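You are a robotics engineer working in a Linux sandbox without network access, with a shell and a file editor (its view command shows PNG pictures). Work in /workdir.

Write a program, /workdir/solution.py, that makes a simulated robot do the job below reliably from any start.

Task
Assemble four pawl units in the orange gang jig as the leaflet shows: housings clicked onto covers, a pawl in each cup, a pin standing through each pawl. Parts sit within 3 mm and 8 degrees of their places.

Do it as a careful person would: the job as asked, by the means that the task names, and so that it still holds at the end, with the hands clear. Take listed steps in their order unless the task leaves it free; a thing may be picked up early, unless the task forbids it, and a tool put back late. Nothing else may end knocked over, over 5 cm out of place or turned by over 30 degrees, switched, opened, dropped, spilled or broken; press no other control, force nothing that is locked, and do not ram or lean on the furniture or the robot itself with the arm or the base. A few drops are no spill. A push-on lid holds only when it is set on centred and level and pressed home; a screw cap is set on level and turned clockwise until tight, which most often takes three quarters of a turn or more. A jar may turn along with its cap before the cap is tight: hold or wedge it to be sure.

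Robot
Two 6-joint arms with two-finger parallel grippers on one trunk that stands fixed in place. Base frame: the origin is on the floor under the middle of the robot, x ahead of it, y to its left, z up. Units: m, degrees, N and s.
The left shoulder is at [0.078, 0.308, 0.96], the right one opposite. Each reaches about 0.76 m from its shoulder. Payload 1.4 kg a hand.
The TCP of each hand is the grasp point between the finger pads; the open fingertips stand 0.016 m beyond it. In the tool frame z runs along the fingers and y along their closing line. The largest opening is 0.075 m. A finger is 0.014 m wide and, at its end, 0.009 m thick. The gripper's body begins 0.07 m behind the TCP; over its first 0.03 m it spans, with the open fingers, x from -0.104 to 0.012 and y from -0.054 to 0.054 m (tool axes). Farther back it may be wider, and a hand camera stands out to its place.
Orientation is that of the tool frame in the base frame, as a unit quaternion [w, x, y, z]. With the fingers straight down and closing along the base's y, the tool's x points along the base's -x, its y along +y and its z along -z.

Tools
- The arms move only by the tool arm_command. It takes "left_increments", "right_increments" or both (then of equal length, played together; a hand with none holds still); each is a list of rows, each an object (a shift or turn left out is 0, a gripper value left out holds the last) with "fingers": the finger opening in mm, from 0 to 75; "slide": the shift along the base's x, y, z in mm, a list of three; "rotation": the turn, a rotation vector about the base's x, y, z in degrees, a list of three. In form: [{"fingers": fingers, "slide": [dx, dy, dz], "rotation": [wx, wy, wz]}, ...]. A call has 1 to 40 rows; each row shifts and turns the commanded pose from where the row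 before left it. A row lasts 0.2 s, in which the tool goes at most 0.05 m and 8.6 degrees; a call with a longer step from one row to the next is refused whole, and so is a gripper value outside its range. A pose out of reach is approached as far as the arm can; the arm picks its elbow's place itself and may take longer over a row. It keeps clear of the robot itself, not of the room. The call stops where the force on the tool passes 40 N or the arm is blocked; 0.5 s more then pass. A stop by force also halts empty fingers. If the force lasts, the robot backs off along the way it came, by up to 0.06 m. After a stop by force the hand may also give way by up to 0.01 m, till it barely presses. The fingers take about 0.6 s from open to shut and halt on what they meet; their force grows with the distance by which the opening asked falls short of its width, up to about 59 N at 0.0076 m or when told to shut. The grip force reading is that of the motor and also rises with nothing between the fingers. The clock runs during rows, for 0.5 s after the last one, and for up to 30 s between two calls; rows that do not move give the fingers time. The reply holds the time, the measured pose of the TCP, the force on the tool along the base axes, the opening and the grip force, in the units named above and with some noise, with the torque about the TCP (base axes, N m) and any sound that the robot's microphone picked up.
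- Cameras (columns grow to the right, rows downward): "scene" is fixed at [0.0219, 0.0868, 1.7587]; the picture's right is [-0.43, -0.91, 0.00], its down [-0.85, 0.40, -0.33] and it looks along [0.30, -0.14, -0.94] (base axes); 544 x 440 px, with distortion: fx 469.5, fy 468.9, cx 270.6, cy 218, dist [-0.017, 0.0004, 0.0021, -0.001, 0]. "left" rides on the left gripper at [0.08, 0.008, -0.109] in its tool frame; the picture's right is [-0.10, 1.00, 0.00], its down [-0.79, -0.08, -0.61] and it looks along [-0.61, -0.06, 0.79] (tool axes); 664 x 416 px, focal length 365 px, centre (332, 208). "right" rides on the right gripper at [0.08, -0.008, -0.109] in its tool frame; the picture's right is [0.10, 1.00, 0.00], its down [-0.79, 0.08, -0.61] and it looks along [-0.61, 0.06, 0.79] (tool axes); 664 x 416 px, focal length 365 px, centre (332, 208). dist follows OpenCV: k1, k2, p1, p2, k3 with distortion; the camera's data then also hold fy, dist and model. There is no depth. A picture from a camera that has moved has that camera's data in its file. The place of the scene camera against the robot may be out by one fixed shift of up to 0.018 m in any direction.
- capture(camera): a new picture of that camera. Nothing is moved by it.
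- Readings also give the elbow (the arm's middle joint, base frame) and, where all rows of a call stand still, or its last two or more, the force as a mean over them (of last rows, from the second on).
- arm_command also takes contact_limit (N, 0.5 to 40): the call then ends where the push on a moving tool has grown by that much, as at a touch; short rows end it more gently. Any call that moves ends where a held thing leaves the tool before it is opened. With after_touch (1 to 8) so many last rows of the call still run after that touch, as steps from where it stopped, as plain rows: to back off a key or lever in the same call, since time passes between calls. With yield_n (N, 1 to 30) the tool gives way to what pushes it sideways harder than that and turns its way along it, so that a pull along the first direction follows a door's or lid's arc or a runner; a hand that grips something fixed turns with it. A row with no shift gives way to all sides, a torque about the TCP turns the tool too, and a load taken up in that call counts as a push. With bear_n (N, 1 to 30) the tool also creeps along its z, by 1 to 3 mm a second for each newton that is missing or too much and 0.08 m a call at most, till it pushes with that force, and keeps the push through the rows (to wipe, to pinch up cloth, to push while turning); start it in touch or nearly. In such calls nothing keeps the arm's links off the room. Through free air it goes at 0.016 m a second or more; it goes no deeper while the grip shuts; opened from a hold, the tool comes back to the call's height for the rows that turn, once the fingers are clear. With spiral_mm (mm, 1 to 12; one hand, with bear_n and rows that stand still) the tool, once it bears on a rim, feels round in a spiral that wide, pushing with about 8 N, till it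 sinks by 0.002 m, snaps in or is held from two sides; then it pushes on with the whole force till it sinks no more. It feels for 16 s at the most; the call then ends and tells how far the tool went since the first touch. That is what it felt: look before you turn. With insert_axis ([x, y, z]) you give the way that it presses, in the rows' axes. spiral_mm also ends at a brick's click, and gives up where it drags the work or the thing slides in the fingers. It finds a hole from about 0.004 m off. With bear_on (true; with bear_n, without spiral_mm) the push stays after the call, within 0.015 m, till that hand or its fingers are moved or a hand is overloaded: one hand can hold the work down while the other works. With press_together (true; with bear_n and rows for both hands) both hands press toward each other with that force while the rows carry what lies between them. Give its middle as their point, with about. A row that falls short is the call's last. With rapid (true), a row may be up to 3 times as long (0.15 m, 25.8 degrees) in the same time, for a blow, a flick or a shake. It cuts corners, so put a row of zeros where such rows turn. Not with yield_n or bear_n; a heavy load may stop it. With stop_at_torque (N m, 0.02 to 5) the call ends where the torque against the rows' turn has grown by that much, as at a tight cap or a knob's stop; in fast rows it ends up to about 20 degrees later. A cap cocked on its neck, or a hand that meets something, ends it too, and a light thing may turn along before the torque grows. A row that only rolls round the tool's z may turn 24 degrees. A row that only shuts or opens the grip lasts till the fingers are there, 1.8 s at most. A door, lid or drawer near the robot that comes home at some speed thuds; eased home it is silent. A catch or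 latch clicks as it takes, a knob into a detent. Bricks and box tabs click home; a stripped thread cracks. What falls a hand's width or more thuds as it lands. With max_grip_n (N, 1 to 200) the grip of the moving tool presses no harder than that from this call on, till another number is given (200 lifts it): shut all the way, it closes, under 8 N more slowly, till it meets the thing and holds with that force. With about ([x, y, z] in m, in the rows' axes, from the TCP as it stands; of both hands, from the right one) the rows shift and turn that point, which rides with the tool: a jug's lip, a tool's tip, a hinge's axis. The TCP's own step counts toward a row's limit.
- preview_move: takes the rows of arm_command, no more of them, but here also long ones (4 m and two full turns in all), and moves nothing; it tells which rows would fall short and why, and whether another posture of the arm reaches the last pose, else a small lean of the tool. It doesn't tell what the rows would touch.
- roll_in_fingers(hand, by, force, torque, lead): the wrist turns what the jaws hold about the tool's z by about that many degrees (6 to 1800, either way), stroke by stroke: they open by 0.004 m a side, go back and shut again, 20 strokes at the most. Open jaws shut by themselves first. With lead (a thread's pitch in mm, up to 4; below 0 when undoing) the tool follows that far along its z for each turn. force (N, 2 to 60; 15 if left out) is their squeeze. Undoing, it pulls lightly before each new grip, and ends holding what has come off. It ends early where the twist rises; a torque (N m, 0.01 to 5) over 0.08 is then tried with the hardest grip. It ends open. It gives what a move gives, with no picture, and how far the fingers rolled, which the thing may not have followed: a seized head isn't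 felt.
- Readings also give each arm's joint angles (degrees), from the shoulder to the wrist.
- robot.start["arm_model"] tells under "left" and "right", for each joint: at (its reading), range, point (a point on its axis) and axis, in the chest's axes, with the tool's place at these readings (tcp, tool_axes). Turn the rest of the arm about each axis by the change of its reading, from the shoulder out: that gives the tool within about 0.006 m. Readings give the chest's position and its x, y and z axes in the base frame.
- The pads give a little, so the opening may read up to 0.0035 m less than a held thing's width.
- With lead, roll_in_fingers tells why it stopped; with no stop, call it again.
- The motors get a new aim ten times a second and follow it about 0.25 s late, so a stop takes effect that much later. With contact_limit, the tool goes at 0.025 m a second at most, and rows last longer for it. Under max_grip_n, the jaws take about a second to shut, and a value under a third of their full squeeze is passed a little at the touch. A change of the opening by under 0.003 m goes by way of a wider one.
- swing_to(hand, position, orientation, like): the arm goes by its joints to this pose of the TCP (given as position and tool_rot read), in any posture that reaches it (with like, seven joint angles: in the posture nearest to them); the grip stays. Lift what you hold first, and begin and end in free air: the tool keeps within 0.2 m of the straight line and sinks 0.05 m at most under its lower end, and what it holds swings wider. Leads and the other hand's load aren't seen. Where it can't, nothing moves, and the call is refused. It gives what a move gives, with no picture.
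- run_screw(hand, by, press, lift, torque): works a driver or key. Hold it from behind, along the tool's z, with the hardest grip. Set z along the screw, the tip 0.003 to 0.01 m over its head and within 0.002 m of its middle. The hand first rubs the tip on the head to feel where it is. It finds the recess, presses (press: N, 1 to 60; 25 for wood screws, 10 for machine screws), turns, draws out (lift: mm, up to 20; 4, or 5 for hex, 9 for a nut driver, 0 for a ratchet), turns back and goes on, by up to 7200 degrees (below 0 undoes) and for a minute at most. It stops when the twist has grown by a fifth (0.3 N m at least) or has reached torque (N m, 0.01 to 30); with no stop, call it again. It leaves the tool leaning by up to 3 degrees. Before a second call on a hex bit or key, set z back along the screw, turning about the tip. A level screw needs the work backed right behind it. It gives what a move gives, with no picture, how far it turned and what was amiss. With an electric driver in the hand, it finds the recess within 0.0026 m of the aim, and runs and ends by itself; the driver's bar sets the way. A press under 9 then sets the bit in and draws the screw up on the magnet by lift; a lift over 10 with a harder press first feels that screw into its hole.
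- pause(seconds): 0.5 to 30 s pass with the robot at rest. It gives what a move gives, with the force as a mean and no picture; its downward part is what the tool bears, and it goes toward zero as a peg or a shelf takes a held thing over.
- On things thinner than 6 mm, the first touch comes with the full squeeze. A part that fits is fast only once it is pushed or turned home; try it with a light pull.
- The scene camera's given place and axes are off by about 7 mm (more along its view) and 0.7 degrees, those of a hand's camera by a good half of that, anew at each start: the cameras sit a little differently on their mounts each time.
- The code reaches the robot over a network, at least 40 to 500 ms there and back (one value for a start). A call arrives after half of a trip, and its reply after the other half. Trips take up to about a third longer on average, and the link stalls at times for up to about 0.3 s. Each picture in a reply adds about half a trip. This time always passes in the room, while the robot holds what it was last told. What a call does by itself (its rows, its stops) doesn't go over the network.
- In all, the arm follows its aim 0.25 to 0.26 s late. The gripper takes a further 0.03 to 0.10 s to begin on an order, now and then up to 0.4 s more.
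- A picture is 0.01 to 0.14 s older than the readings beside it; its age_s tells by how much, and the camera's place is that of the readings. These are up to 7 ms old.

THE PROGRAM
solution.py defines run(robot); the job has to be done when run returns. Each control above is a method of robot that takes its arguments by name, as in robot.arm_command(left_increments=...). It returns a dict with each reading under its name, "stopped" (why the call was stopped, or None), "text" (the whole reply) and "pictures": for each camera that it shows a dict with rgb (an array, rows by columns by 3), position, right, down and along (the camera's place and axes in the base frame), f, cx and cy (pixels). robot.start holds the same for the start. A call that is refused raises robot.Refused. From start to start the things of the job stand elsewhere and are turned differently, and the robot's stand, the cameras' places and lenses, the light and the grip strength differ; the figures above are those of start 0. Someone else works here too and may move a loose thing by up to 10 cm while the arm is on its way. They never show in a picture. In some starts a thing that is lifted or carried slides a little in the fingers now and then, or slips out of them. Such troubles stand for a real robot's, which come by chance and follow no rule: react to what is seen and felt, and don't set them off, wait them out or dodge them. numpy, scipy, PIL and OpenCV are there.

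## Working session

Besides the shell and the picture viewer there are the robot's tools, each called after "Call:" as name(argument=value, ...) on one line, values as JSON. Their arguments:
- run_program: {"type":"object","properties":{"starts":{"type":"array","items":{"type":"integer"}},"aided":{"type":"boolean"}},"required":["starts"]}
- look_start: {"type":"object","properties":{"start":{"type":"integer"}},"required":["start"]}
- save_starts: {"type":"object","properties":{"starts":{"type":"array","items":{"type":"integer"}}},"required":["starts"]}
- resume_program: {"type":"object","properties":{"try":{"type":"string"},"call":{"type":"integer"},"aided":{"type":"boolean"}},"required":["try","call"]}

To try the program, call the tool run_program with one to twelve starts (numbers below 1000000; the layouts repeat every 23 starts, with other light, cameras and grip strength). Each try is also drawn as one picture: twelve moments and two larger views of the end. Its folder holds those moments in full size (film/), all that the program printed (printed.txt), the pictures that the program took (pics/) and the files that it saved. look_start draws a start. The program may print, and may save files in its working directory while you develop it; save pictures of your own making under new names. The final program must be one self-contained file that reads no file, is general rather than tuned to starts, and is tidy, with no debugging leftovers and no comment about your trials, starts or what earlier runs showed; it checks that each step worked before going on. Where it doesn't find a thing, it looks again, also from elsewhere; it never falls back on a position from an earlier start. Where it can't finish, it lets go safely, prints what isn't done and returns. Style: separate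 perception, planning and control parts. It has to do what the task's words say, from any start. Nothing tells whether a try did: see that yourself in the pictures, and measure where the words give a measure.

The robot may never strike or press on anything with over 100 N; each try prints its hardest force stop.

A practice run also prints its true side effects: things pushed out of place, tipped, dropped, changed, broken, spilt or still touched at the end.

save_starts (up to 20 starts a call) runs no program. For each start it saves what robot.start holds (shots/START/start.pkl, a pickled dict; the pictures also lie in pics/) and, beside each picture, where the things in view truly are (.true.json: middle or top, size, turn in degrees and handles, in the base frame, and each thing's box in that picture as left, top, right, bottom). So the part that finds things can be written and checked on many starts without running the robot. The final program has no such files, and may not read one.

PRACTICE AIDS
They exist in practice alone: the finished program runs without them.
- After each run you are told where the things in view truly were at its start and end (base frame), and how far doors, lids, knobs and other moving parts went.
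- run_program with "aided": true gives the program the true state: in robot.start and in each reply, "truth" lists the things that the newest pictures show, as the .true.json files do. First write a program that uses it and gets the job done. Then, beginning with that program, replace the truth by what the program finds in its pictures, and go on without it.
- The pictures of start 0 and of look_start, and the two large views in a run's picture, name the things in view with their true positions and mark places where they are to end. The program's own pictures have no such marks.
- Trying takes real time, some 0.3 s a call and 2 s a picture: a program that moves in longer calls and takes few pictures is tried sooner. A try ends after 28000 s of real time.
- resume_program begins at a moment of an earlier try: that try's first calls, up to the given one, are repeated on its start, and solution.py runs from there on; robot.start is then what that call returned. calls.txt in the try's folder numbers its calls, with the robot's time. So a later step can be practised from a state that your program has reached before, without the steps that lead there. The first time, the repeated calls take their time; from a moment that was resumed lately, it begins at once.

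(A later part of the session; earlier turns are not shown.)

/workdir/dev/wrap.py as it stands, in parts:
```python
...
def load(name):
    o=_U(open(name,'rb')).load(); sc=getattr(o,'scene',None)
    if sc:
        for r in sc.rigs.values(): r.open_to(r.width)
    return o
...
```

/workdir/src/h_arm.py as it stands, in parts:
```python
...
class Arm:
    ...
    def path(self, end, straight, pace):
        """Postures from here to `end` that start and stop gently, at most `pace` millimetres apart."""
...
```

```bash
cd /workdir && ls runs runs/008_start26 && tail -5 runs/008_start26/log.txt && cat runs/008_start24/log.txt | cut -c1-220 | tail -70; ls shots/3/pics; python3 -c "
import json
for s in (3,4):
  d=json.load(open(f'shots/{s}/pics/000_scene.true.json'))
  print(type(d), d if isinstance(d,dict) else '')
  for t in (d if isinstance(d,list) else []): print(t)
"
```

```text
runs:
002_start1
004_start0
005_start0
006_start11
007_start0
007_start11
007_start5
008_start23
008_start24
008_start25
008_start26
008_start27
008_start28
008_start29
008_start30
008_start31
008_start32
008_start33
008_start34

runs/008_start26:
calls.txt
film
film.png
log.txt
ov
pics
printed.txt
solution.py
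state.pkl
[1 0s] look left 0.1s shift [5.7 0.6] han0.90/702
[2 0s] look right 0.6s shift [4.72 1.13] han0.86/706 jig0.73/1536 rac0.73/666 cov0.88/321 cov0.92/417
[3 22s] TEXT stopped in row 16 (right hand): the arm was blocked (forearm on something outside); the commanded pose is now the measured one | right joints allow a turn about the tool's z of: [160.0, -90.0] / the right forearm leant on something, up to 35 N / hardest press of base, trunk or arm so far: 35 N / stops so far: 1 / stopped in row 16 (right hand): the arm was blocked (forearm on something outside); the commanded pose is now the measured one
[4 24s] move l [297.1 386.9 209.2] by 84.5 err [-0.34  0.53  1.39] rot [-0.19  0.04 -0.25] F [0.7, 0.3, 0.4] w 75.1
[5 24s] look left 0.4s shift [8.15 0.62] han0.86/699 hou0.65/399 hou0.79/393 jig0.34/1137 hou0.64/384
[6 33s] move l [297.1  66.9 209.3] by 322.1 err [-0.21 -0.99 -0.54] rot [0.15 0.   0.16] F [-1.5, 1.4, 0.0] w 75.1
[7 33s] look left 0.7s shift [3.02 0.5 ] han0.90/702 hou0.81/534 jig0.75/1977 rac0.57/27 cov0.89/345 cov0.90/45 hou0.73/363 hou0.93/156
[8 41s] move l [373.7 155.8 181.9] by 120.4 err [-1.73 -0.65 -0.34] rot [-0.1   0.38  0.07] F [1.9, -0.8, 0.7] w 75.1
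[9 41s] look left 0.4s shift [0.61 0.27] han0.90/705 jig0.59/2041 rac0.92/300 cov0.85/57 cov0.85/273 hou0.73/654 cov0.89/249
[10 49s] move l [421.4 387.  198.6] by 238.1 err [1.67 1.69 0.7 ] rot [-0.09 -0.17 -0.17] F [0.7, -0.7, -0.2] w 75.1
[11 49s] look left 0.3s shift [2.27 0.43] han0.89/705 hou0.82/561 hou0.87/192 jig0.51/498 hou0.74/615 str0.85/432
[12 54s] move l [469.5 341.7 271.2] by 96.6 err [-0.6  -0.83 -1.89] rot [0.03 0.12 0.08] F [-1.2, 0.0, -0.8] w 75.1
[13 54s] look left 0.2s shift [0.74 0.14] han0.90/705 jig0.92/231 hou0.96/99 str0.85/516
[14 60s] move l [479.  120.5 271.2] by 220.2 err [ 0.32 -0.17  1.39] rot [-0.17 -0.15  0.32] F [6.0, -2.4, 2.8] w 75.1
[15 60s] look left 0.4s shift [1.65 0.24] han0.90/702 jig0.82/213 rac0.86/582 cov0.92/270 cov0.91/177 str0.70/87
[16 68s] move l [270. 465. 240.] by 404.2 err [-1.56  0.66 -1.32] rot [0.08 0.32 0.04] F [1.9, 0.1, -0.4] w 75.1
[17 70s] move r [ 289.6 -392.2  209.7] by 48.2 err [ 0.04 -6.14 -0.11] rot [-0.75 -0.04  0.01] F [0.5, -0.4, -0.6] w 75.0
[18 70s] look right 0.3s shift [8.77 1.13] han0.89/731 jig0.66/219 rac0.77/51 cov0.87/330 cov0.89/246 cov0.91/123
[19 77s] move r [289.6 -72.4 209.4] by 328.4 err [ 0.42 -1.27  0.09] rot [-0.21 -0.66  0.05] F [-0.4, -1.2, -0.7] w 75.0
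[20 77s] look right 0.7s shift [2.21 0.56] han0.89/730 hou0.77/258 jig0.83/1524 rac0.96/474 cov0.93/366 cov0.86/282 hou0.79/318 cov0.88/30 str0.83/237
[21 84s] move r [ 400.1 -154.2  197.4] by 134.7 err [ 4.32 -6.11 -0.45] rot [ 0.24 -0.37 -0.2 ] F [1.0, 0.5, 0.0] w 75.0
[22 84s] look right 0.4s shift [1.7  0.48] han0.89/726 jig0.83/1581 rac0.85/654 cov0.90/357 cov0.94/408
[23 90s] move r [ 413.9 -392.3  197.4] by 231.4 err [-3.25  0.37 -0.76] rot [-0.2   0.81 -0.35] F [2.0, 0.2, -0.1] w 75.0
[24 90s] look right 0.4s shift [1.59 0.56] han0.91/726 rac0.85/633 cov0.91/57 cov0.90/201 cov0.94/354 cov0.88/186
[25 94s] move r [ 330. -180.  240.] by 229.9 err [-0.4   2.43 -0.85] rot [ 0.59 -0.16  0.09] F [1.4, 0.0, 0.9] w 75.0
[26 97s] move r [ 479.2 -245.3  267.4] by 166.6 err [ 1.52 -1.98  0.83] rot [ 0.11 -0.03 -0.14] F [-1.9, 0.4, -1.7] w 75.0
[27 97s] look right 0.2s shift [0.95 0.07] han0.88/726 rac0.82/246 cov0.84/279
[28 100s] move r [461.1 -77.1 267.4] by 171.2 err [0.63 1.89 1.74] rot [-0.06 -0.25  0.57] F [-0.7, -0.1, -0.5] w 75.0
[29 100s] look right 0.3s shift [1.49 0.39] han0.83/729 jig0.92/297 rac0.81/822 str0.81/216 cov0.90/267
[29 100s]   housing [453.1 458.1  17.1] z0 -0.05 yaw 19.0 tilt 0.1 
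[29 100s]   housing [380.4 249.6  16.9] z0 -0.3 yaw -98.3 tilt 0.1 
[29 100s]   jig [431.4  72.7  25.1] z0 1.71 yaw 0.5 tilt 0.1 
[29 100s]   rack [ 586.7 -146.1    8.2] z0 -0.39 yaw 0.5 tilt 0.0 
[29 100s]   cover [ 365.2 -154.9   14.8] z0 -0.12 yaw 15.3 tilt 0.0 
[29 100s]   cover [494.7 -89.3  14.8] z0 -0.18 yaw 12.6 tilt 0.0 
[29 100s]   housing [504.7 304.2  16.9] z0 -0.23 yaw -2.4 tilt 0.0 
[29 100s]   housing [365.6 352.   17.1] z0 -0.05 yaw 6.4 tilt 0.0 
[29 100s]   cover [ 487.6 -201.5   14.8] z0 -0.11 yaw -20.7 tilt 0.0 
[29 100s]   strip [583.7 293.7   9.9] z0 -0.13 yaw 0.5 tilt 0.1 
[29 100s]   cover [ 655.1 -300.6   15. ] z0 0.01 yaw 23.7 tilt 0.0 
[29 100s]   leaflet [731.5  35.  133.5] z0 0.0 yaw 0.0 tilt 0.0 
[30 106s] move r [ 270. -465.  240.] by 434.7 err [25.32 27.06  2.16] rot [ 0.45 -2.37  5.62] F [7.9, 14.1, 3.1] w 74.6
[31 110s] move l [566.7 255.7  99.9] by 394.2 err [ 2.42 -3.46  0.76] rot [-0.16 -0.86 -0.09] F [3.9, -0.2, 0.2] w 75.1
[32 110s] look left 0.4s shift [1.28 0.33] han0.91/702 jig0.91/188 hou0.93/141 str0.82/934
[33 118s] move l [330. 180. 240.] by 285.6 err [ 1.28 -1.45  1.04] rot [-0.11  0.2  -0.09] F [2.0, -1.0, 0.6] w 75.1
[34 122s] move l [579.3 256.   76.2] by 307.7 err [ 0.45  1.18 -0.53] rot [-0.27 -0.   -0.19] F [-8.0, 0.6, -0.6] w 75.1
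[35 122s] look left 0.2s shift [1.48 0.74] han0.89/702 hou0.88/162 hou0.81/993 str0.72/824
[36 130s] move l [330. 180. 240.] by 308.4 err [-0.    0.79  0.11] rot [ 0.26 -0.48  0.04] F [1.5, 0.4, 1.3] w 75.1
[37 134s] move l [573.1 261.   75.6] by 304.3 err [ 2.17 -0.72  3.42] rot [ 0.02 -0.17  0.02] F [0.0, -0.1, -0.4] w 75.1
[38 134s] look left 0.4s shift [0.61 0.38] han0.89/702 jig0.61/1062 rac0.87/45 cov0.80/150 hou0.94/30 cov0.87/45 str0.83/610
[39 140s] move l [569.8 333.6  99.9] by 76.1 err [0.13 1.86 0.38] rot [-0.15 -0.1   0.15] F [-4.0, 0.2, -0.3] w 75.1
[40 140s] look left 0.2s shift [0.71 0.18] han0.91/702 hou0.89/207 str0.87/900
[41 146s] move l [574.7 325.5  75.6] by 27.8 err [-1.11 -2.64 -4.3 ] rot [-0.15  0.14 -0.42] F [3.1, 0.1, -0.2] w 75.1
[42 146s] look left 0.3s shift [1.24 0.22] han0.87/702 hou0.95/141 hou0.89/168 str0.81/771
[43 154s] move l [578.2 340.1  75.6] by 18.9 err [-0.88  2.35  0.29] rot [0.44 0.02 0.01] F [-2.7, 0.4, -0.2] w 75.1
[44 154s] look left 0.5s shift [1.22 0.56] han0.89/702 jig0.74/666 hou0.80/1047 str0.84/763
[44 154s]   housing [457.3 456.8  17.2] z0 -0.01 yaw 18.7 tilt 0.0 
[44 154s]   housing [383.4 248.5  16.9] z0 -0.32 yaw -98.6 tilt 0.1 
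[44 154s]   jig [433.4  70.9  25.4] z0 1.97 yaw 0.2 tilt 0.2 
[44 154s]   rack [ 587.8 -148.6    8.1] z0 -0.41 yaw 0.1 tilt 0.1 
[44 154s]   cover [ 366.1 -156.2   14.8] z0 -0.12 yaw 15.0 tilt 0.0 
[44 154s]   cover [496.  -91.3  14.8] z0 -0.18 yaw 12.3 tilt 0.0 
[44 154s]   housing [508.4 302.5  16.8] z0 -0.37 yaw -2.7 tilt 0.1 
[44 154s]   housing [369.1 351.1  17.1] z0 -0.06 yaw 6.1 tilt 0.0 
[44 154s]   cover [ 488.3 -203.5   14.8] z0 -0.14 yaw -21.0 tilt 0.0 
[44 154s]   strip [587.4 291.6   9.8] z0 -0.23 yaw 0.3 tilt 0.1 
[44 154s]   cover [ 655.4 -303.5   15. ] z0 0.02 yaw 23.4 tilt 0.0 
[44 154s]   leaflet [731.5  35.  133.5] z0 0.0 yaw 0.0 tilt 0.0 
[44 154s]   pawl [589.4 269.2  20.2] z0 15.39 yaw -9.9 tilt 0.1 
[44 154s]   pawl [588.5 312.1  20.3] z0 15.56 yaw -50.0 tilt 0.5 
[44 154s]   pawl [597.8 350.5  14.6] z0 11.75 yaw -93.8 tilt 43.2 
[44 154s] left lag [[0.11, -0.04, -0.36, -0.24, -0.06, 0.19], [0.0, 0.02, 0.03, -0.0, -0.01, 0.0], [0.18, 0.2, 0.09, 0.21, 0.2, 0.26]] err [[-0.2, 0.24, -1.25, 3.55, 0.14, -0.14], [0.0, 0.0, 0.01, 0.08, 0.35, -0.0], [1.1
[44 154s] right lag [[-0.93, 0.89, 0.82, 0.78, 1.17, -0.58], [0.0, -0.09, 0.02, -0.07, -0.01, -0.0], [0.36, 0.26, 0.13, -0.02, 0.1, 0.39]] err [[0.94, -0.3, 0.18, 1.37, 0.54, -4.69], [0.0, 0.01, -0.01, 0.29, -0.01, 0.0],
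000_left.json
000_left.png
000_left.true.json
000_right.json
000_right.png
000_right.true.json
000_scene.json
000_scene.png
000_scene.true.json
<class 'dict'> {'time_s': 0.0, 'things': [{'name': 'small cover', 'centre': [0.323, -0.147, 0.75], 'size': [0.073, 0.068, 0.019], 'yaw': 83.0, 'tilt': 0, 'foot_top_z': [0.74, 0.759], 'box': [333, 206, 367, 225]}, {'name': 'hub pawl', 'centre': [0.495, 0.404, 0.761], 'size': [0.016, 0.015, 0.01], 'yaw': -90.0, 'tilt': 0, 'foot_top_z': [0.756, 0.766], 'box': [135, 308, 146, 318]}, {'name': 'pivot pin', 'centre': [0.495, -0.034, 0.76], 'size': [0.005, 0.005, 0.025], 'yaw': -90.0, 'tilt': 0, 'foot_top_z': [0.748, 0.773]}, {'name': 'small cover', 'centre': [0.352, -0.253, 0.75], 'size': [0.073, 0.068, 0.019], 'yaw': -13.0, 'tilt': 0, 'foot_top_z': [0.74, 0.759], 'box': [332, 192, 367, 207]}, {'name': 'hub pawl', 'centre': [0.496, 0.36, 0.761], 'size': [0.016, 0.015, 0.01], 'yaw': -50.0, 'tilt': 0, 'foot_top_z': [0.756, 0.766], 'box': [154, 294, 164, 304]}, {'name': 'pivot pin', 'centre': [0.495, -0.078, 0.76], 'size': [0.005, 0.005, 0.025], 'yaw': -90.0, 'tilt': 0, 'foot_top_z': [0.748, 0.773]}, {'name': 'small cover', 'centre': [0.433, -0.042, 0.75], 'size': [0.073, 0.068, 0.019], 'yaw': -159.0, 'tilt': 0, 'foot_top_z': [0.74, 0.759], 'box': [273, 215, 306, 232]}, {'name': 'hub pawl', 'centre': [0.497, 0.318, 0.761], 'size': [0.016, 0.015, 0.01], 'yaw': -10.0, 'tilt': 0, 'foot_top_z': [0.756, 0.766], 'box': [169, 283, 180, 292]}, {'name': 'pivot pin', 'centre': [0.495, -0.122, 0.76], 'size': [0.005, 0.005, 0.025], 'yaw': -90.0, 'tilt': 0, 'foot_top_z': [0.748, 0.773]}, {'name': 'small cover', 'centre': [0.489, -0.29, 0.75], 'size': [0.073, 0.068, 0.019], 'yaw': -116.0, 'tilt': 0, 'foot_top_z': [0.74, 0.759], 'box': [289, 181, 320, 196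]}, {'name': 'hub pawl', 'centre': [0.484, 0.273, 0.757], 'size': [0.016, 0.015, 0.01], 'yaw': 19.0, 'tilt': 46, 'foot_top_z': [0.748, 0.766], 'box': [189, 275, 199, 284]}, {'name': 'pivot pin', 'centre': [0.495, -0.166, 0.76], 'size': [0.005, 0.005, 0.025], 'yaw': -90.0, 'tilt': 0, 'foot_top_z': [0.748, 0.773]}, {'name': 'small housing', 'centre': [0.365, 0.323, 0.757], 'size': [0.084, 0.068, 0.034], 'yaw': 123.0, 'tilt': 0, 'foot_top_z': [0.74, 0.774], 'box': [223, 292, 271, 329]}, {'name': 'small housing', 'centre': [0.243, 0.305, 0.757], 'size': [0.084, 0.068, 0.034], 'yaw': -70.0, 'tilt': 0, 'foot_top_z': [0.74, 0.774], 'box': [301, 303, 347, 338]}, {'name': 'small housing', 'centre': [0.411, 0.484, 0.757], 'size': [0.084, 0.068, 0.034], 'yaw': -98.0, 'tilt': 0, 'foot_top_z': [0.74, 0.774], 'box': [120, 341, 194, 385]}, {'name': 'small housing', 'centre': [0.579, 0.476, 0.757], 'size': [0.084, 0.068, 0.034], 'yaw': 75.0, 'tilt': 0, 'foot_top_z': [0.74, 0.774], 'box': [33, 310, 100, 357]}]}
<class 'dict'> {'time_s': 0.0, 'things': [{'name': 'small cover', 'centre': [0.707, -0.208, 0.75], 'size': [0.073, 0.068, 0.019], 'yaw': -173.0, 'tilt': 0, 'foot_top_z': [0.74, 0.759]}, {'name': 'hub pawl', 'centre': [0.559, 0.405, 0.753], 'size': [0.016, 0.015, 0.01], 'yaw': -90.0, 'tilt': 0, 'foot_top_z': [0.748, 0.758], 'box': [125, 333, 137, 344]}, {'name': 'small cover', 'centre': [0.359, -0.05, 0.75], 'size': [0.073, 0.068, 0.019], 'yaw': 113.0, 'tilt': 0, 'foot_top_z': [0.74, 0.759], 'box': [235, 219, 271, 236]}, {'name': 'hub pawl', 'centre': [0.533, 0.374, 0.756], 'size': [0.016, 0.015, 0.01], 'yaw': 146.0, 'tilt': 90, 'foot_top_z': [0.748, 0.764], 'box': [147, 318, 157, 330]}, {'name': 'small cover', 'centre': [0.471, -0.053, 0.75], 'size': [0.073, 0.068, 0.019], 'yaw':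 -153.0, 'tilt': 0, 'foot_top_z': [0.74, 0.759], 'box': [185, 219, 218, 237]}, {'name': 'hub pawl', 'centre': [0.547, 0.318, 0.761], 'size': [0.016, 0.015, 0.01], 'yaw': -10.0, 'tilt': 0, 'foot_top_z': [0.756, 0.766], 'box': [143, 298, 155, 308]}, {'name': 'pivot pin', 'centre': [0.545, -0.122, 0.76], 'size': [0.005, 0.005, 0.025], 'yaw': -90.0, 'tilt': 0, 'foot_top_z': [0.748, 0.773]}, {'name': 'small cover', 'centre': [0.542, -0.262, 0.75], 'size': [0.073, 0.068, 0.019], 'yaw': -178.0, 'tilt': 0, 'foot_top_z': [0.74, 0.759], 'box': [162, 198, 190, 211]}, {'name': 'hub pawl', 'centre': [0.548, 0.262, 0.753], 'size': [0.016, 0.015, 0.01], 'yaw': 29.0, 'tilt': 0, 'foot_top_z': [0.748, 0.758], 'box': [147, 287, 158, 295]}, {'name': 'pivot pin', 'centre': [0.545, -0.166, 0.76], 'size': [0.005, 0.005, 0.025], 'yaw': -90.0, 'tilt': 0, 'foot_top_z': [0.748, 0.773]}, {'name': 'small housing', 'centre': [0.284, 0.273, 0.757], 'size': [0.084, 0.068, 0.034], 'yaw': -164.0, 'tilt': 0, 'foot_top_z': [0.74, 0.774], 'box': [281, 271, 336, 301]}, {'name': 'small housing', 'centre': [0.311, 0.444, 0.757], 'size': [0.084, 0.068, 0.034], 'yaw': -33.0, 'tilt': 0, 'foot_top_z': [0.74, 0.774], 'box': [277, 323, 342, 363]}, {'name': 'small housing', 'centre': [0.429, 0.281, 0.757], 'size': [0.084, 0.068, 0.034], 'yaw': -5.0, 'tilt': 0, 'foot_top_z': [0.74, 0.774], 'box': [196, 277, 249, 309]}, {'name': 'small housing', 'centre': [0.455, 0.431, 0.757], 'size': [0.084, 0.068, 0.034], 'yaw': -48.0, 'tilt': 0, 'foot_top_z': [0.74, 0.774], 'box': [170, 325, 235, 367]}]}
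```

View /workdir/runs/008_start26/film.png

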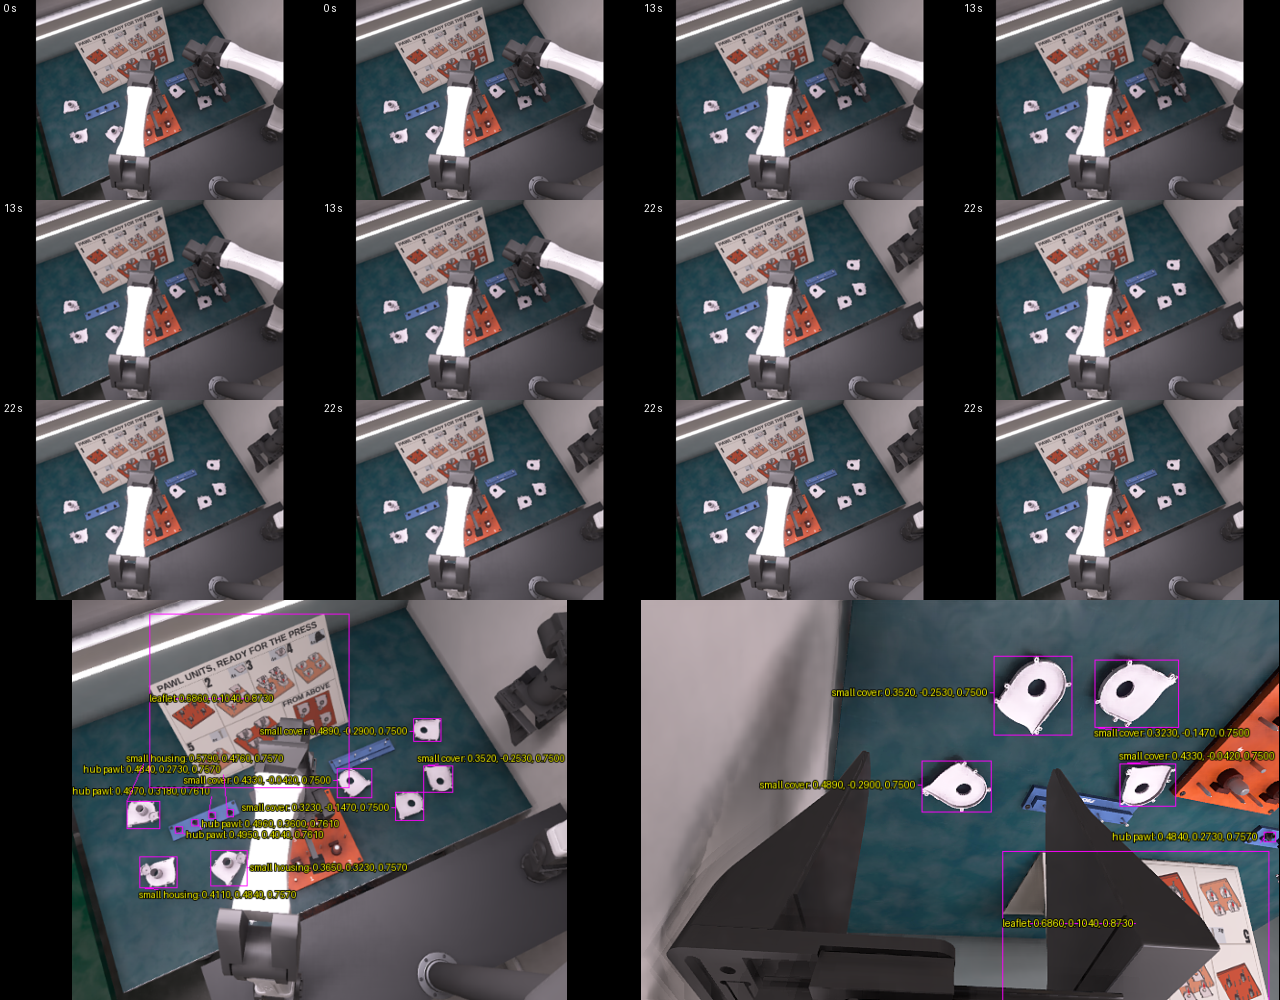

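```bash
cd /workdir && cat dev/mont.py; python3 -c "
import sys; sys.path.insert(0,'dev')
import cv2,numpy as np
ims=[cv2.resize(cv2.imread(f'shots/{s}/pics/000_scene.png'),(340,275),interpolation=cv2.INTER_AREA) for s in range(24)]
cv2.imwrite('tmp/m.jpg',np.vstack([np.hstack(ims[i*6:i*6+6]) for i in range(4)]),[1,85])
import pickle
for s in range(24):
  d=pickle.load(open(f'shots/{s}/start.pkl','rb')); print(s,d['left_position'],d['right_position'],d['chest position'])
"
```

```text
import sys,cv2,numpy as np
def mont(ims,cols,out,scale=1,labels=None):
    h=max(i.shape[0] for i in ims); w=max(i.shape[1] for i in ims)
    L=[]
    for k,i in enumerate(ims):
        if i.ndim==2: i=cv2.cvtColor(i,cv2.COLOR_GRAY2BGR)
        c=np.zeros((h,w,3),np.uint8); c[:i.shape[0],:i.shape[1]]=i
        if scale!=1: c=cv2.resize(c,None,fx=scale,fy=scale,interpolation=cv2.INTER_CUBIC if scale>1 else cv2.INTER_AREA)
        if labels: cv2.putText(c,str(labels[k]),(4,16),0,0.5,(0,255,255),1)
        L.append(c)
    while len(L)%cols: L.append(np.zeros_like(L[0]))
    cv2.imwrite(out,np.vstack([np.hstack(L[i:i+cols]) for i in range(0,len(L),cols)]))
if __name__=='__main__':
    cols=int(sys.argv[1]); sc=float(sys.argv[2]); fs=sys.argv[3:]
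    mont([cv2.imread(f) for f in fs],cols,'tmp/m.png',sc,[f.split('/')[-1] for f in fs])
0 [0.2851, 0.4231, 0.9731] [0.2304, -0.4955, 1.0066] [0.0, -0.0001, 0.9599]
1 [0.2616, 0.4644, 0.975] [0.314, -0.1122, 0.9758] [0.0001, -0.0, 0.96]
2 [0.2738, 0.4424, 0.9733] [0.3391, -0.2017, 0.9755] [-0.0, 0.0002, 0.9598]
3 [0.3399, 0.1996, 0.9759] [0.26, -0.0801, 0.9989] [0.0001, -0.0001, 0.96]
4 [0.2493, 0.4779, 0.9746] [0.2665, -0.0633, 0.9982] [0.0, 0.0001, 0.96]
5 [0.2654, 0.4613, 0.9747] [0.2943, -0.1582, 0.9763] [-0.0, -0.0001, 0.96]
6 [0.2932, 0.4151, 1.014] [0.288, -0.1679, 1.0196] [-0.0001, -0.0001, 0.9602]
7 [0.283, 0.4318, 0.9746] [0.3412, -0.2001, 0.9757] [-0.0, 0.0001, 0.96]
8 [0.2999, 0.4007, 0.9741] [0.3534, -0.236, 0.9759] [-0.0001, 0.0, 0.96]
9 [0.2728, 0.4526, 0.9757] [0.3042, -0.136, 0.9757] [-0.0002, -0.0001, 0.9599]
10 [0.2845, 0.431, 0.9976] [0.2919, -0.1627, 1.0279] [0.0, 0.0, 0.96]
11 [0.3069, 0.1342, 1.0025] [0.2622, -0.0775, 0.9754] [-0.0, 0.0, 0.96]
12 [0.2892, 0.4176, 0.9744] [0.225, -0.4975, 1.0333] [-0.0, 0.0001, 0.96]
13 [0.2858, 0.426, 0.9732] [0.2313, -0.4936, 0.9752] [-0.0, 0.0, 0.9599]
14 [0.2663, 0.0585, 1.0101] [0.336, -0.2506, 0.9759] [-0.0001, 0.0, 0.9602]
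15 [0.2631, 0.4615, 0.9741] [0.3004, -0.1391, 1.015] [-0.0, 0.0, 0.96]
16 [0.3019, 0.395, 0.9747] [0.3456, -0.2433, 0.9986] [0.0, 0.0, 0.9601]
17 [0.3186, 0.1028, 0.9755] [0.2974, -0.1524, 0.9763] [0.0001, -0.0, 0.9601]
18 [0.231, 0.501, 0.9746] [0.2643, -0.0699, 0.9759] [0.0, 0.0, 0.96]
19 [0.3036, 0.1397, 1.0211] [0.3182, -0.1018, 0.9757] [0.0, -0.0001, 0.96]
20 [0.2834, 0.4326, 0.9741] [0.336, -0.2067, 0.9761] [0.0001, -0.0001, 0.96]
21 [0.2721, 0.4475, 0.9982] [0.2875, -0.1681, 1.018] [-0.0002, -0.0001, 0.96]
22 [0.292, 0.4136, 0.9739] [0.3379, -0.2025, 0.9756] [0.0001, -0.0, 0.96]
23 [0.2855, 0.4235, 0.973] [0.3564, -0.2398, 0.976] [0.0001, -0.0, 0.96]
```

View /workdir/tmp/m.jpg

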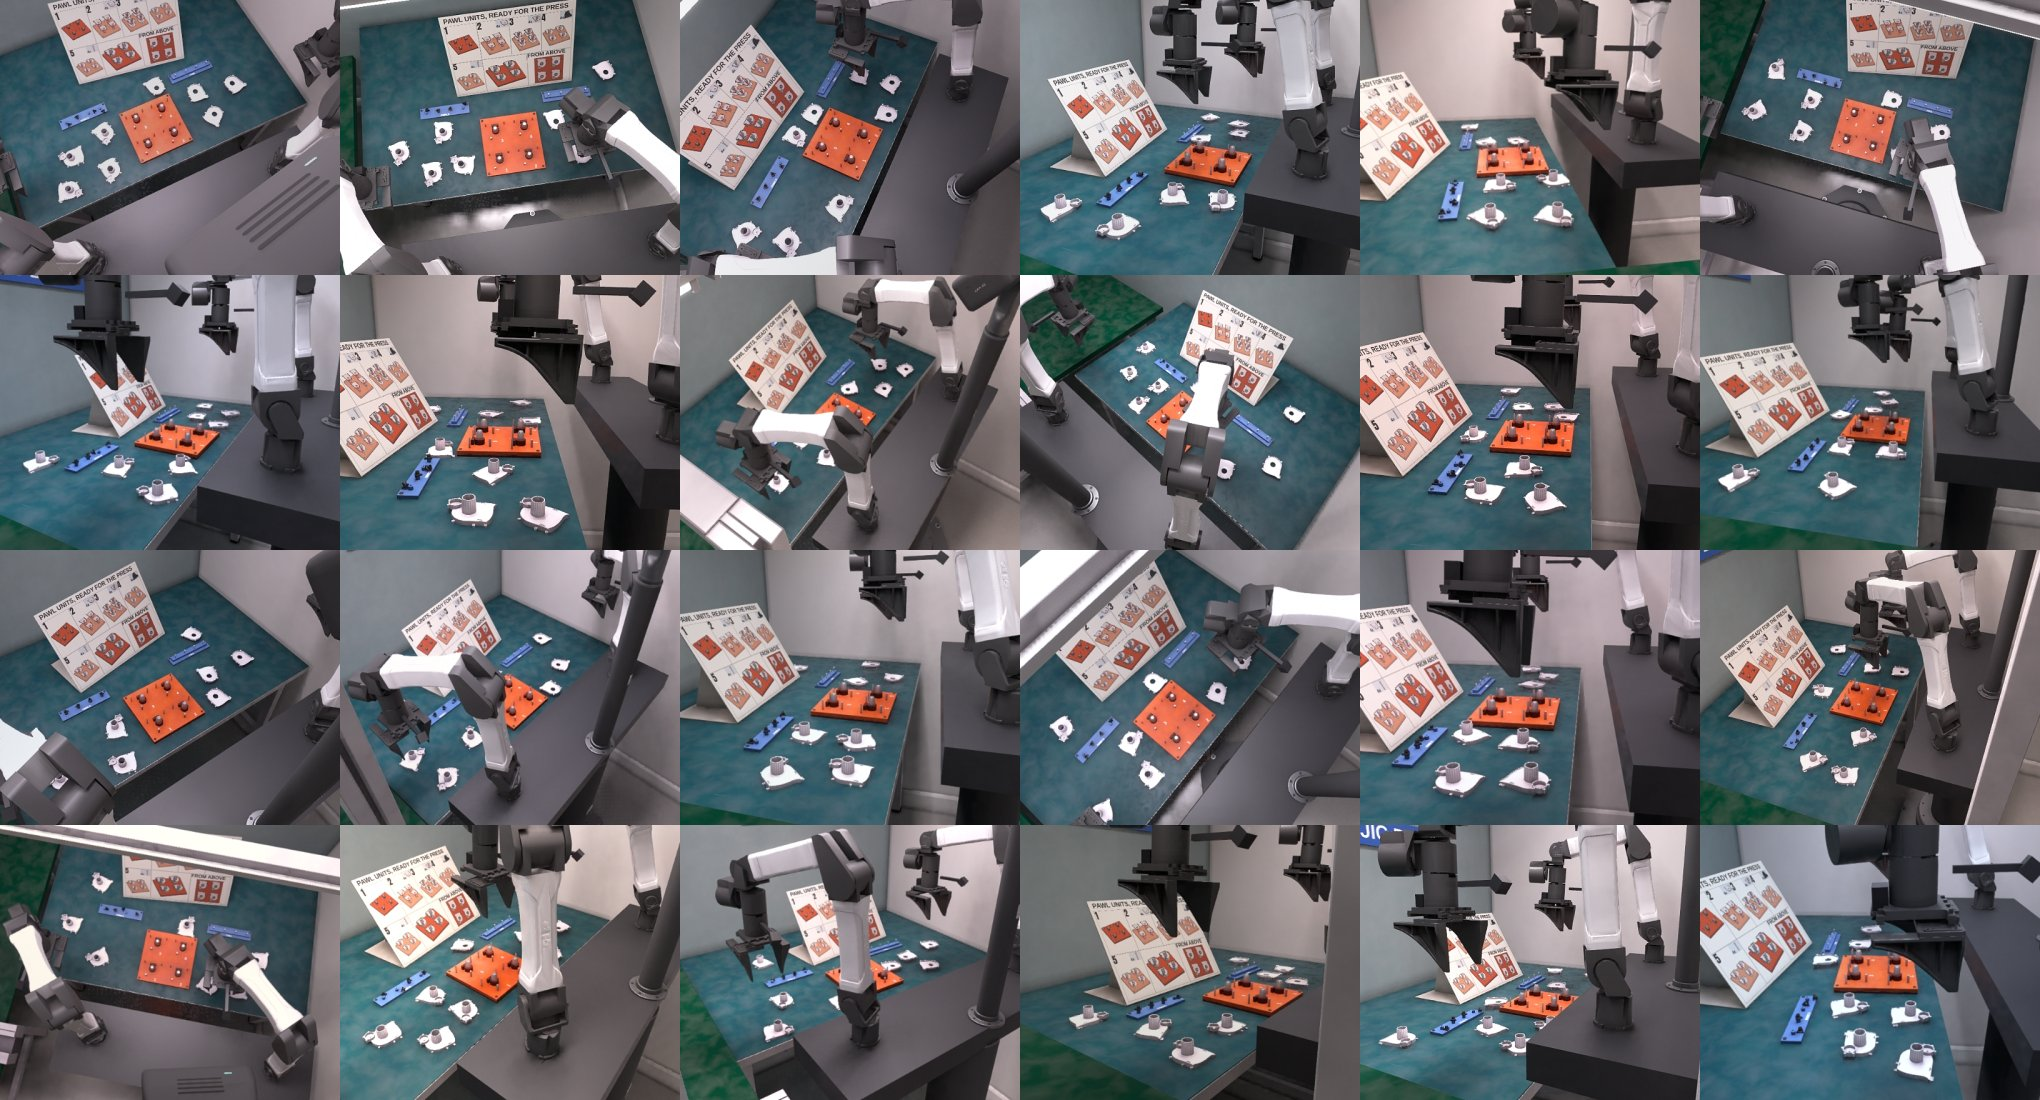

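```bash
cd /workdir && cat > tmp/w8.py <<'E'
import json,cv2,numpy as np
ims=[]
for s in (0,1,2,5,9,12,15,18):
    c=json.load(open(f'shots/{s}/pics/000_scene.json')); im=cv2.imread(f'shots/{s}/pics/000_scene.png')
    t=json.load(open(f'shots/{s}/pics/000_scene.true.json'))['things']
    xs=np.arange(1.1,0,-0.004); ys=np.arange(1.0,-0.8,-0.004)
    P=np.stack([*np.meshgrid(xs,ys,indexing='ij'),np.full((len(xs),len(ys)),0.74)],-1)-c['position']
    q=P@np.array([c['right'],c['down'],c['along']]).T
    u=(q[...,0]/q[...,2]*c.get('fx',c['f'])+c['cx']).astype('f4'); v=(q[...,1]/q[...,2]*c.get('fy',c['f'])+c['cy']).astype('f4')
    o=cv2.remap(im,u,v,1)
    for y in np.arange(-0.7,1,0.1): cv2.line(o,(int((1-y)/0.004),0),(int((1-y)/0.004),400),(0,255,255) if abs(round(y*10))%5==0 else (90,90,90),1)
    for x in np.arange(0,1.1,0.1): cv2.line(o,(0,int((1.1-x)/0.004)),(500,int((1.1-x)/0.004)),(0,255,255) if abs(round(x*10))%5==0 else (90,90,90),1)
    pins=[k['centre'] for k in t if 'pin' in k['name']]
    cv2.putText(o,f'{s} {pins[0] if pins else ""}',(3,14),0,0.5,(255,255,255),1)
    ims.append(o)
cv2.imwrite('tmp/m.jpg',np.vstack([np.hstack(ims[i*4:i*4+4]) for i in range(2)]))
E
python3 tmp/w8.py
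```

```text
(no output)
```

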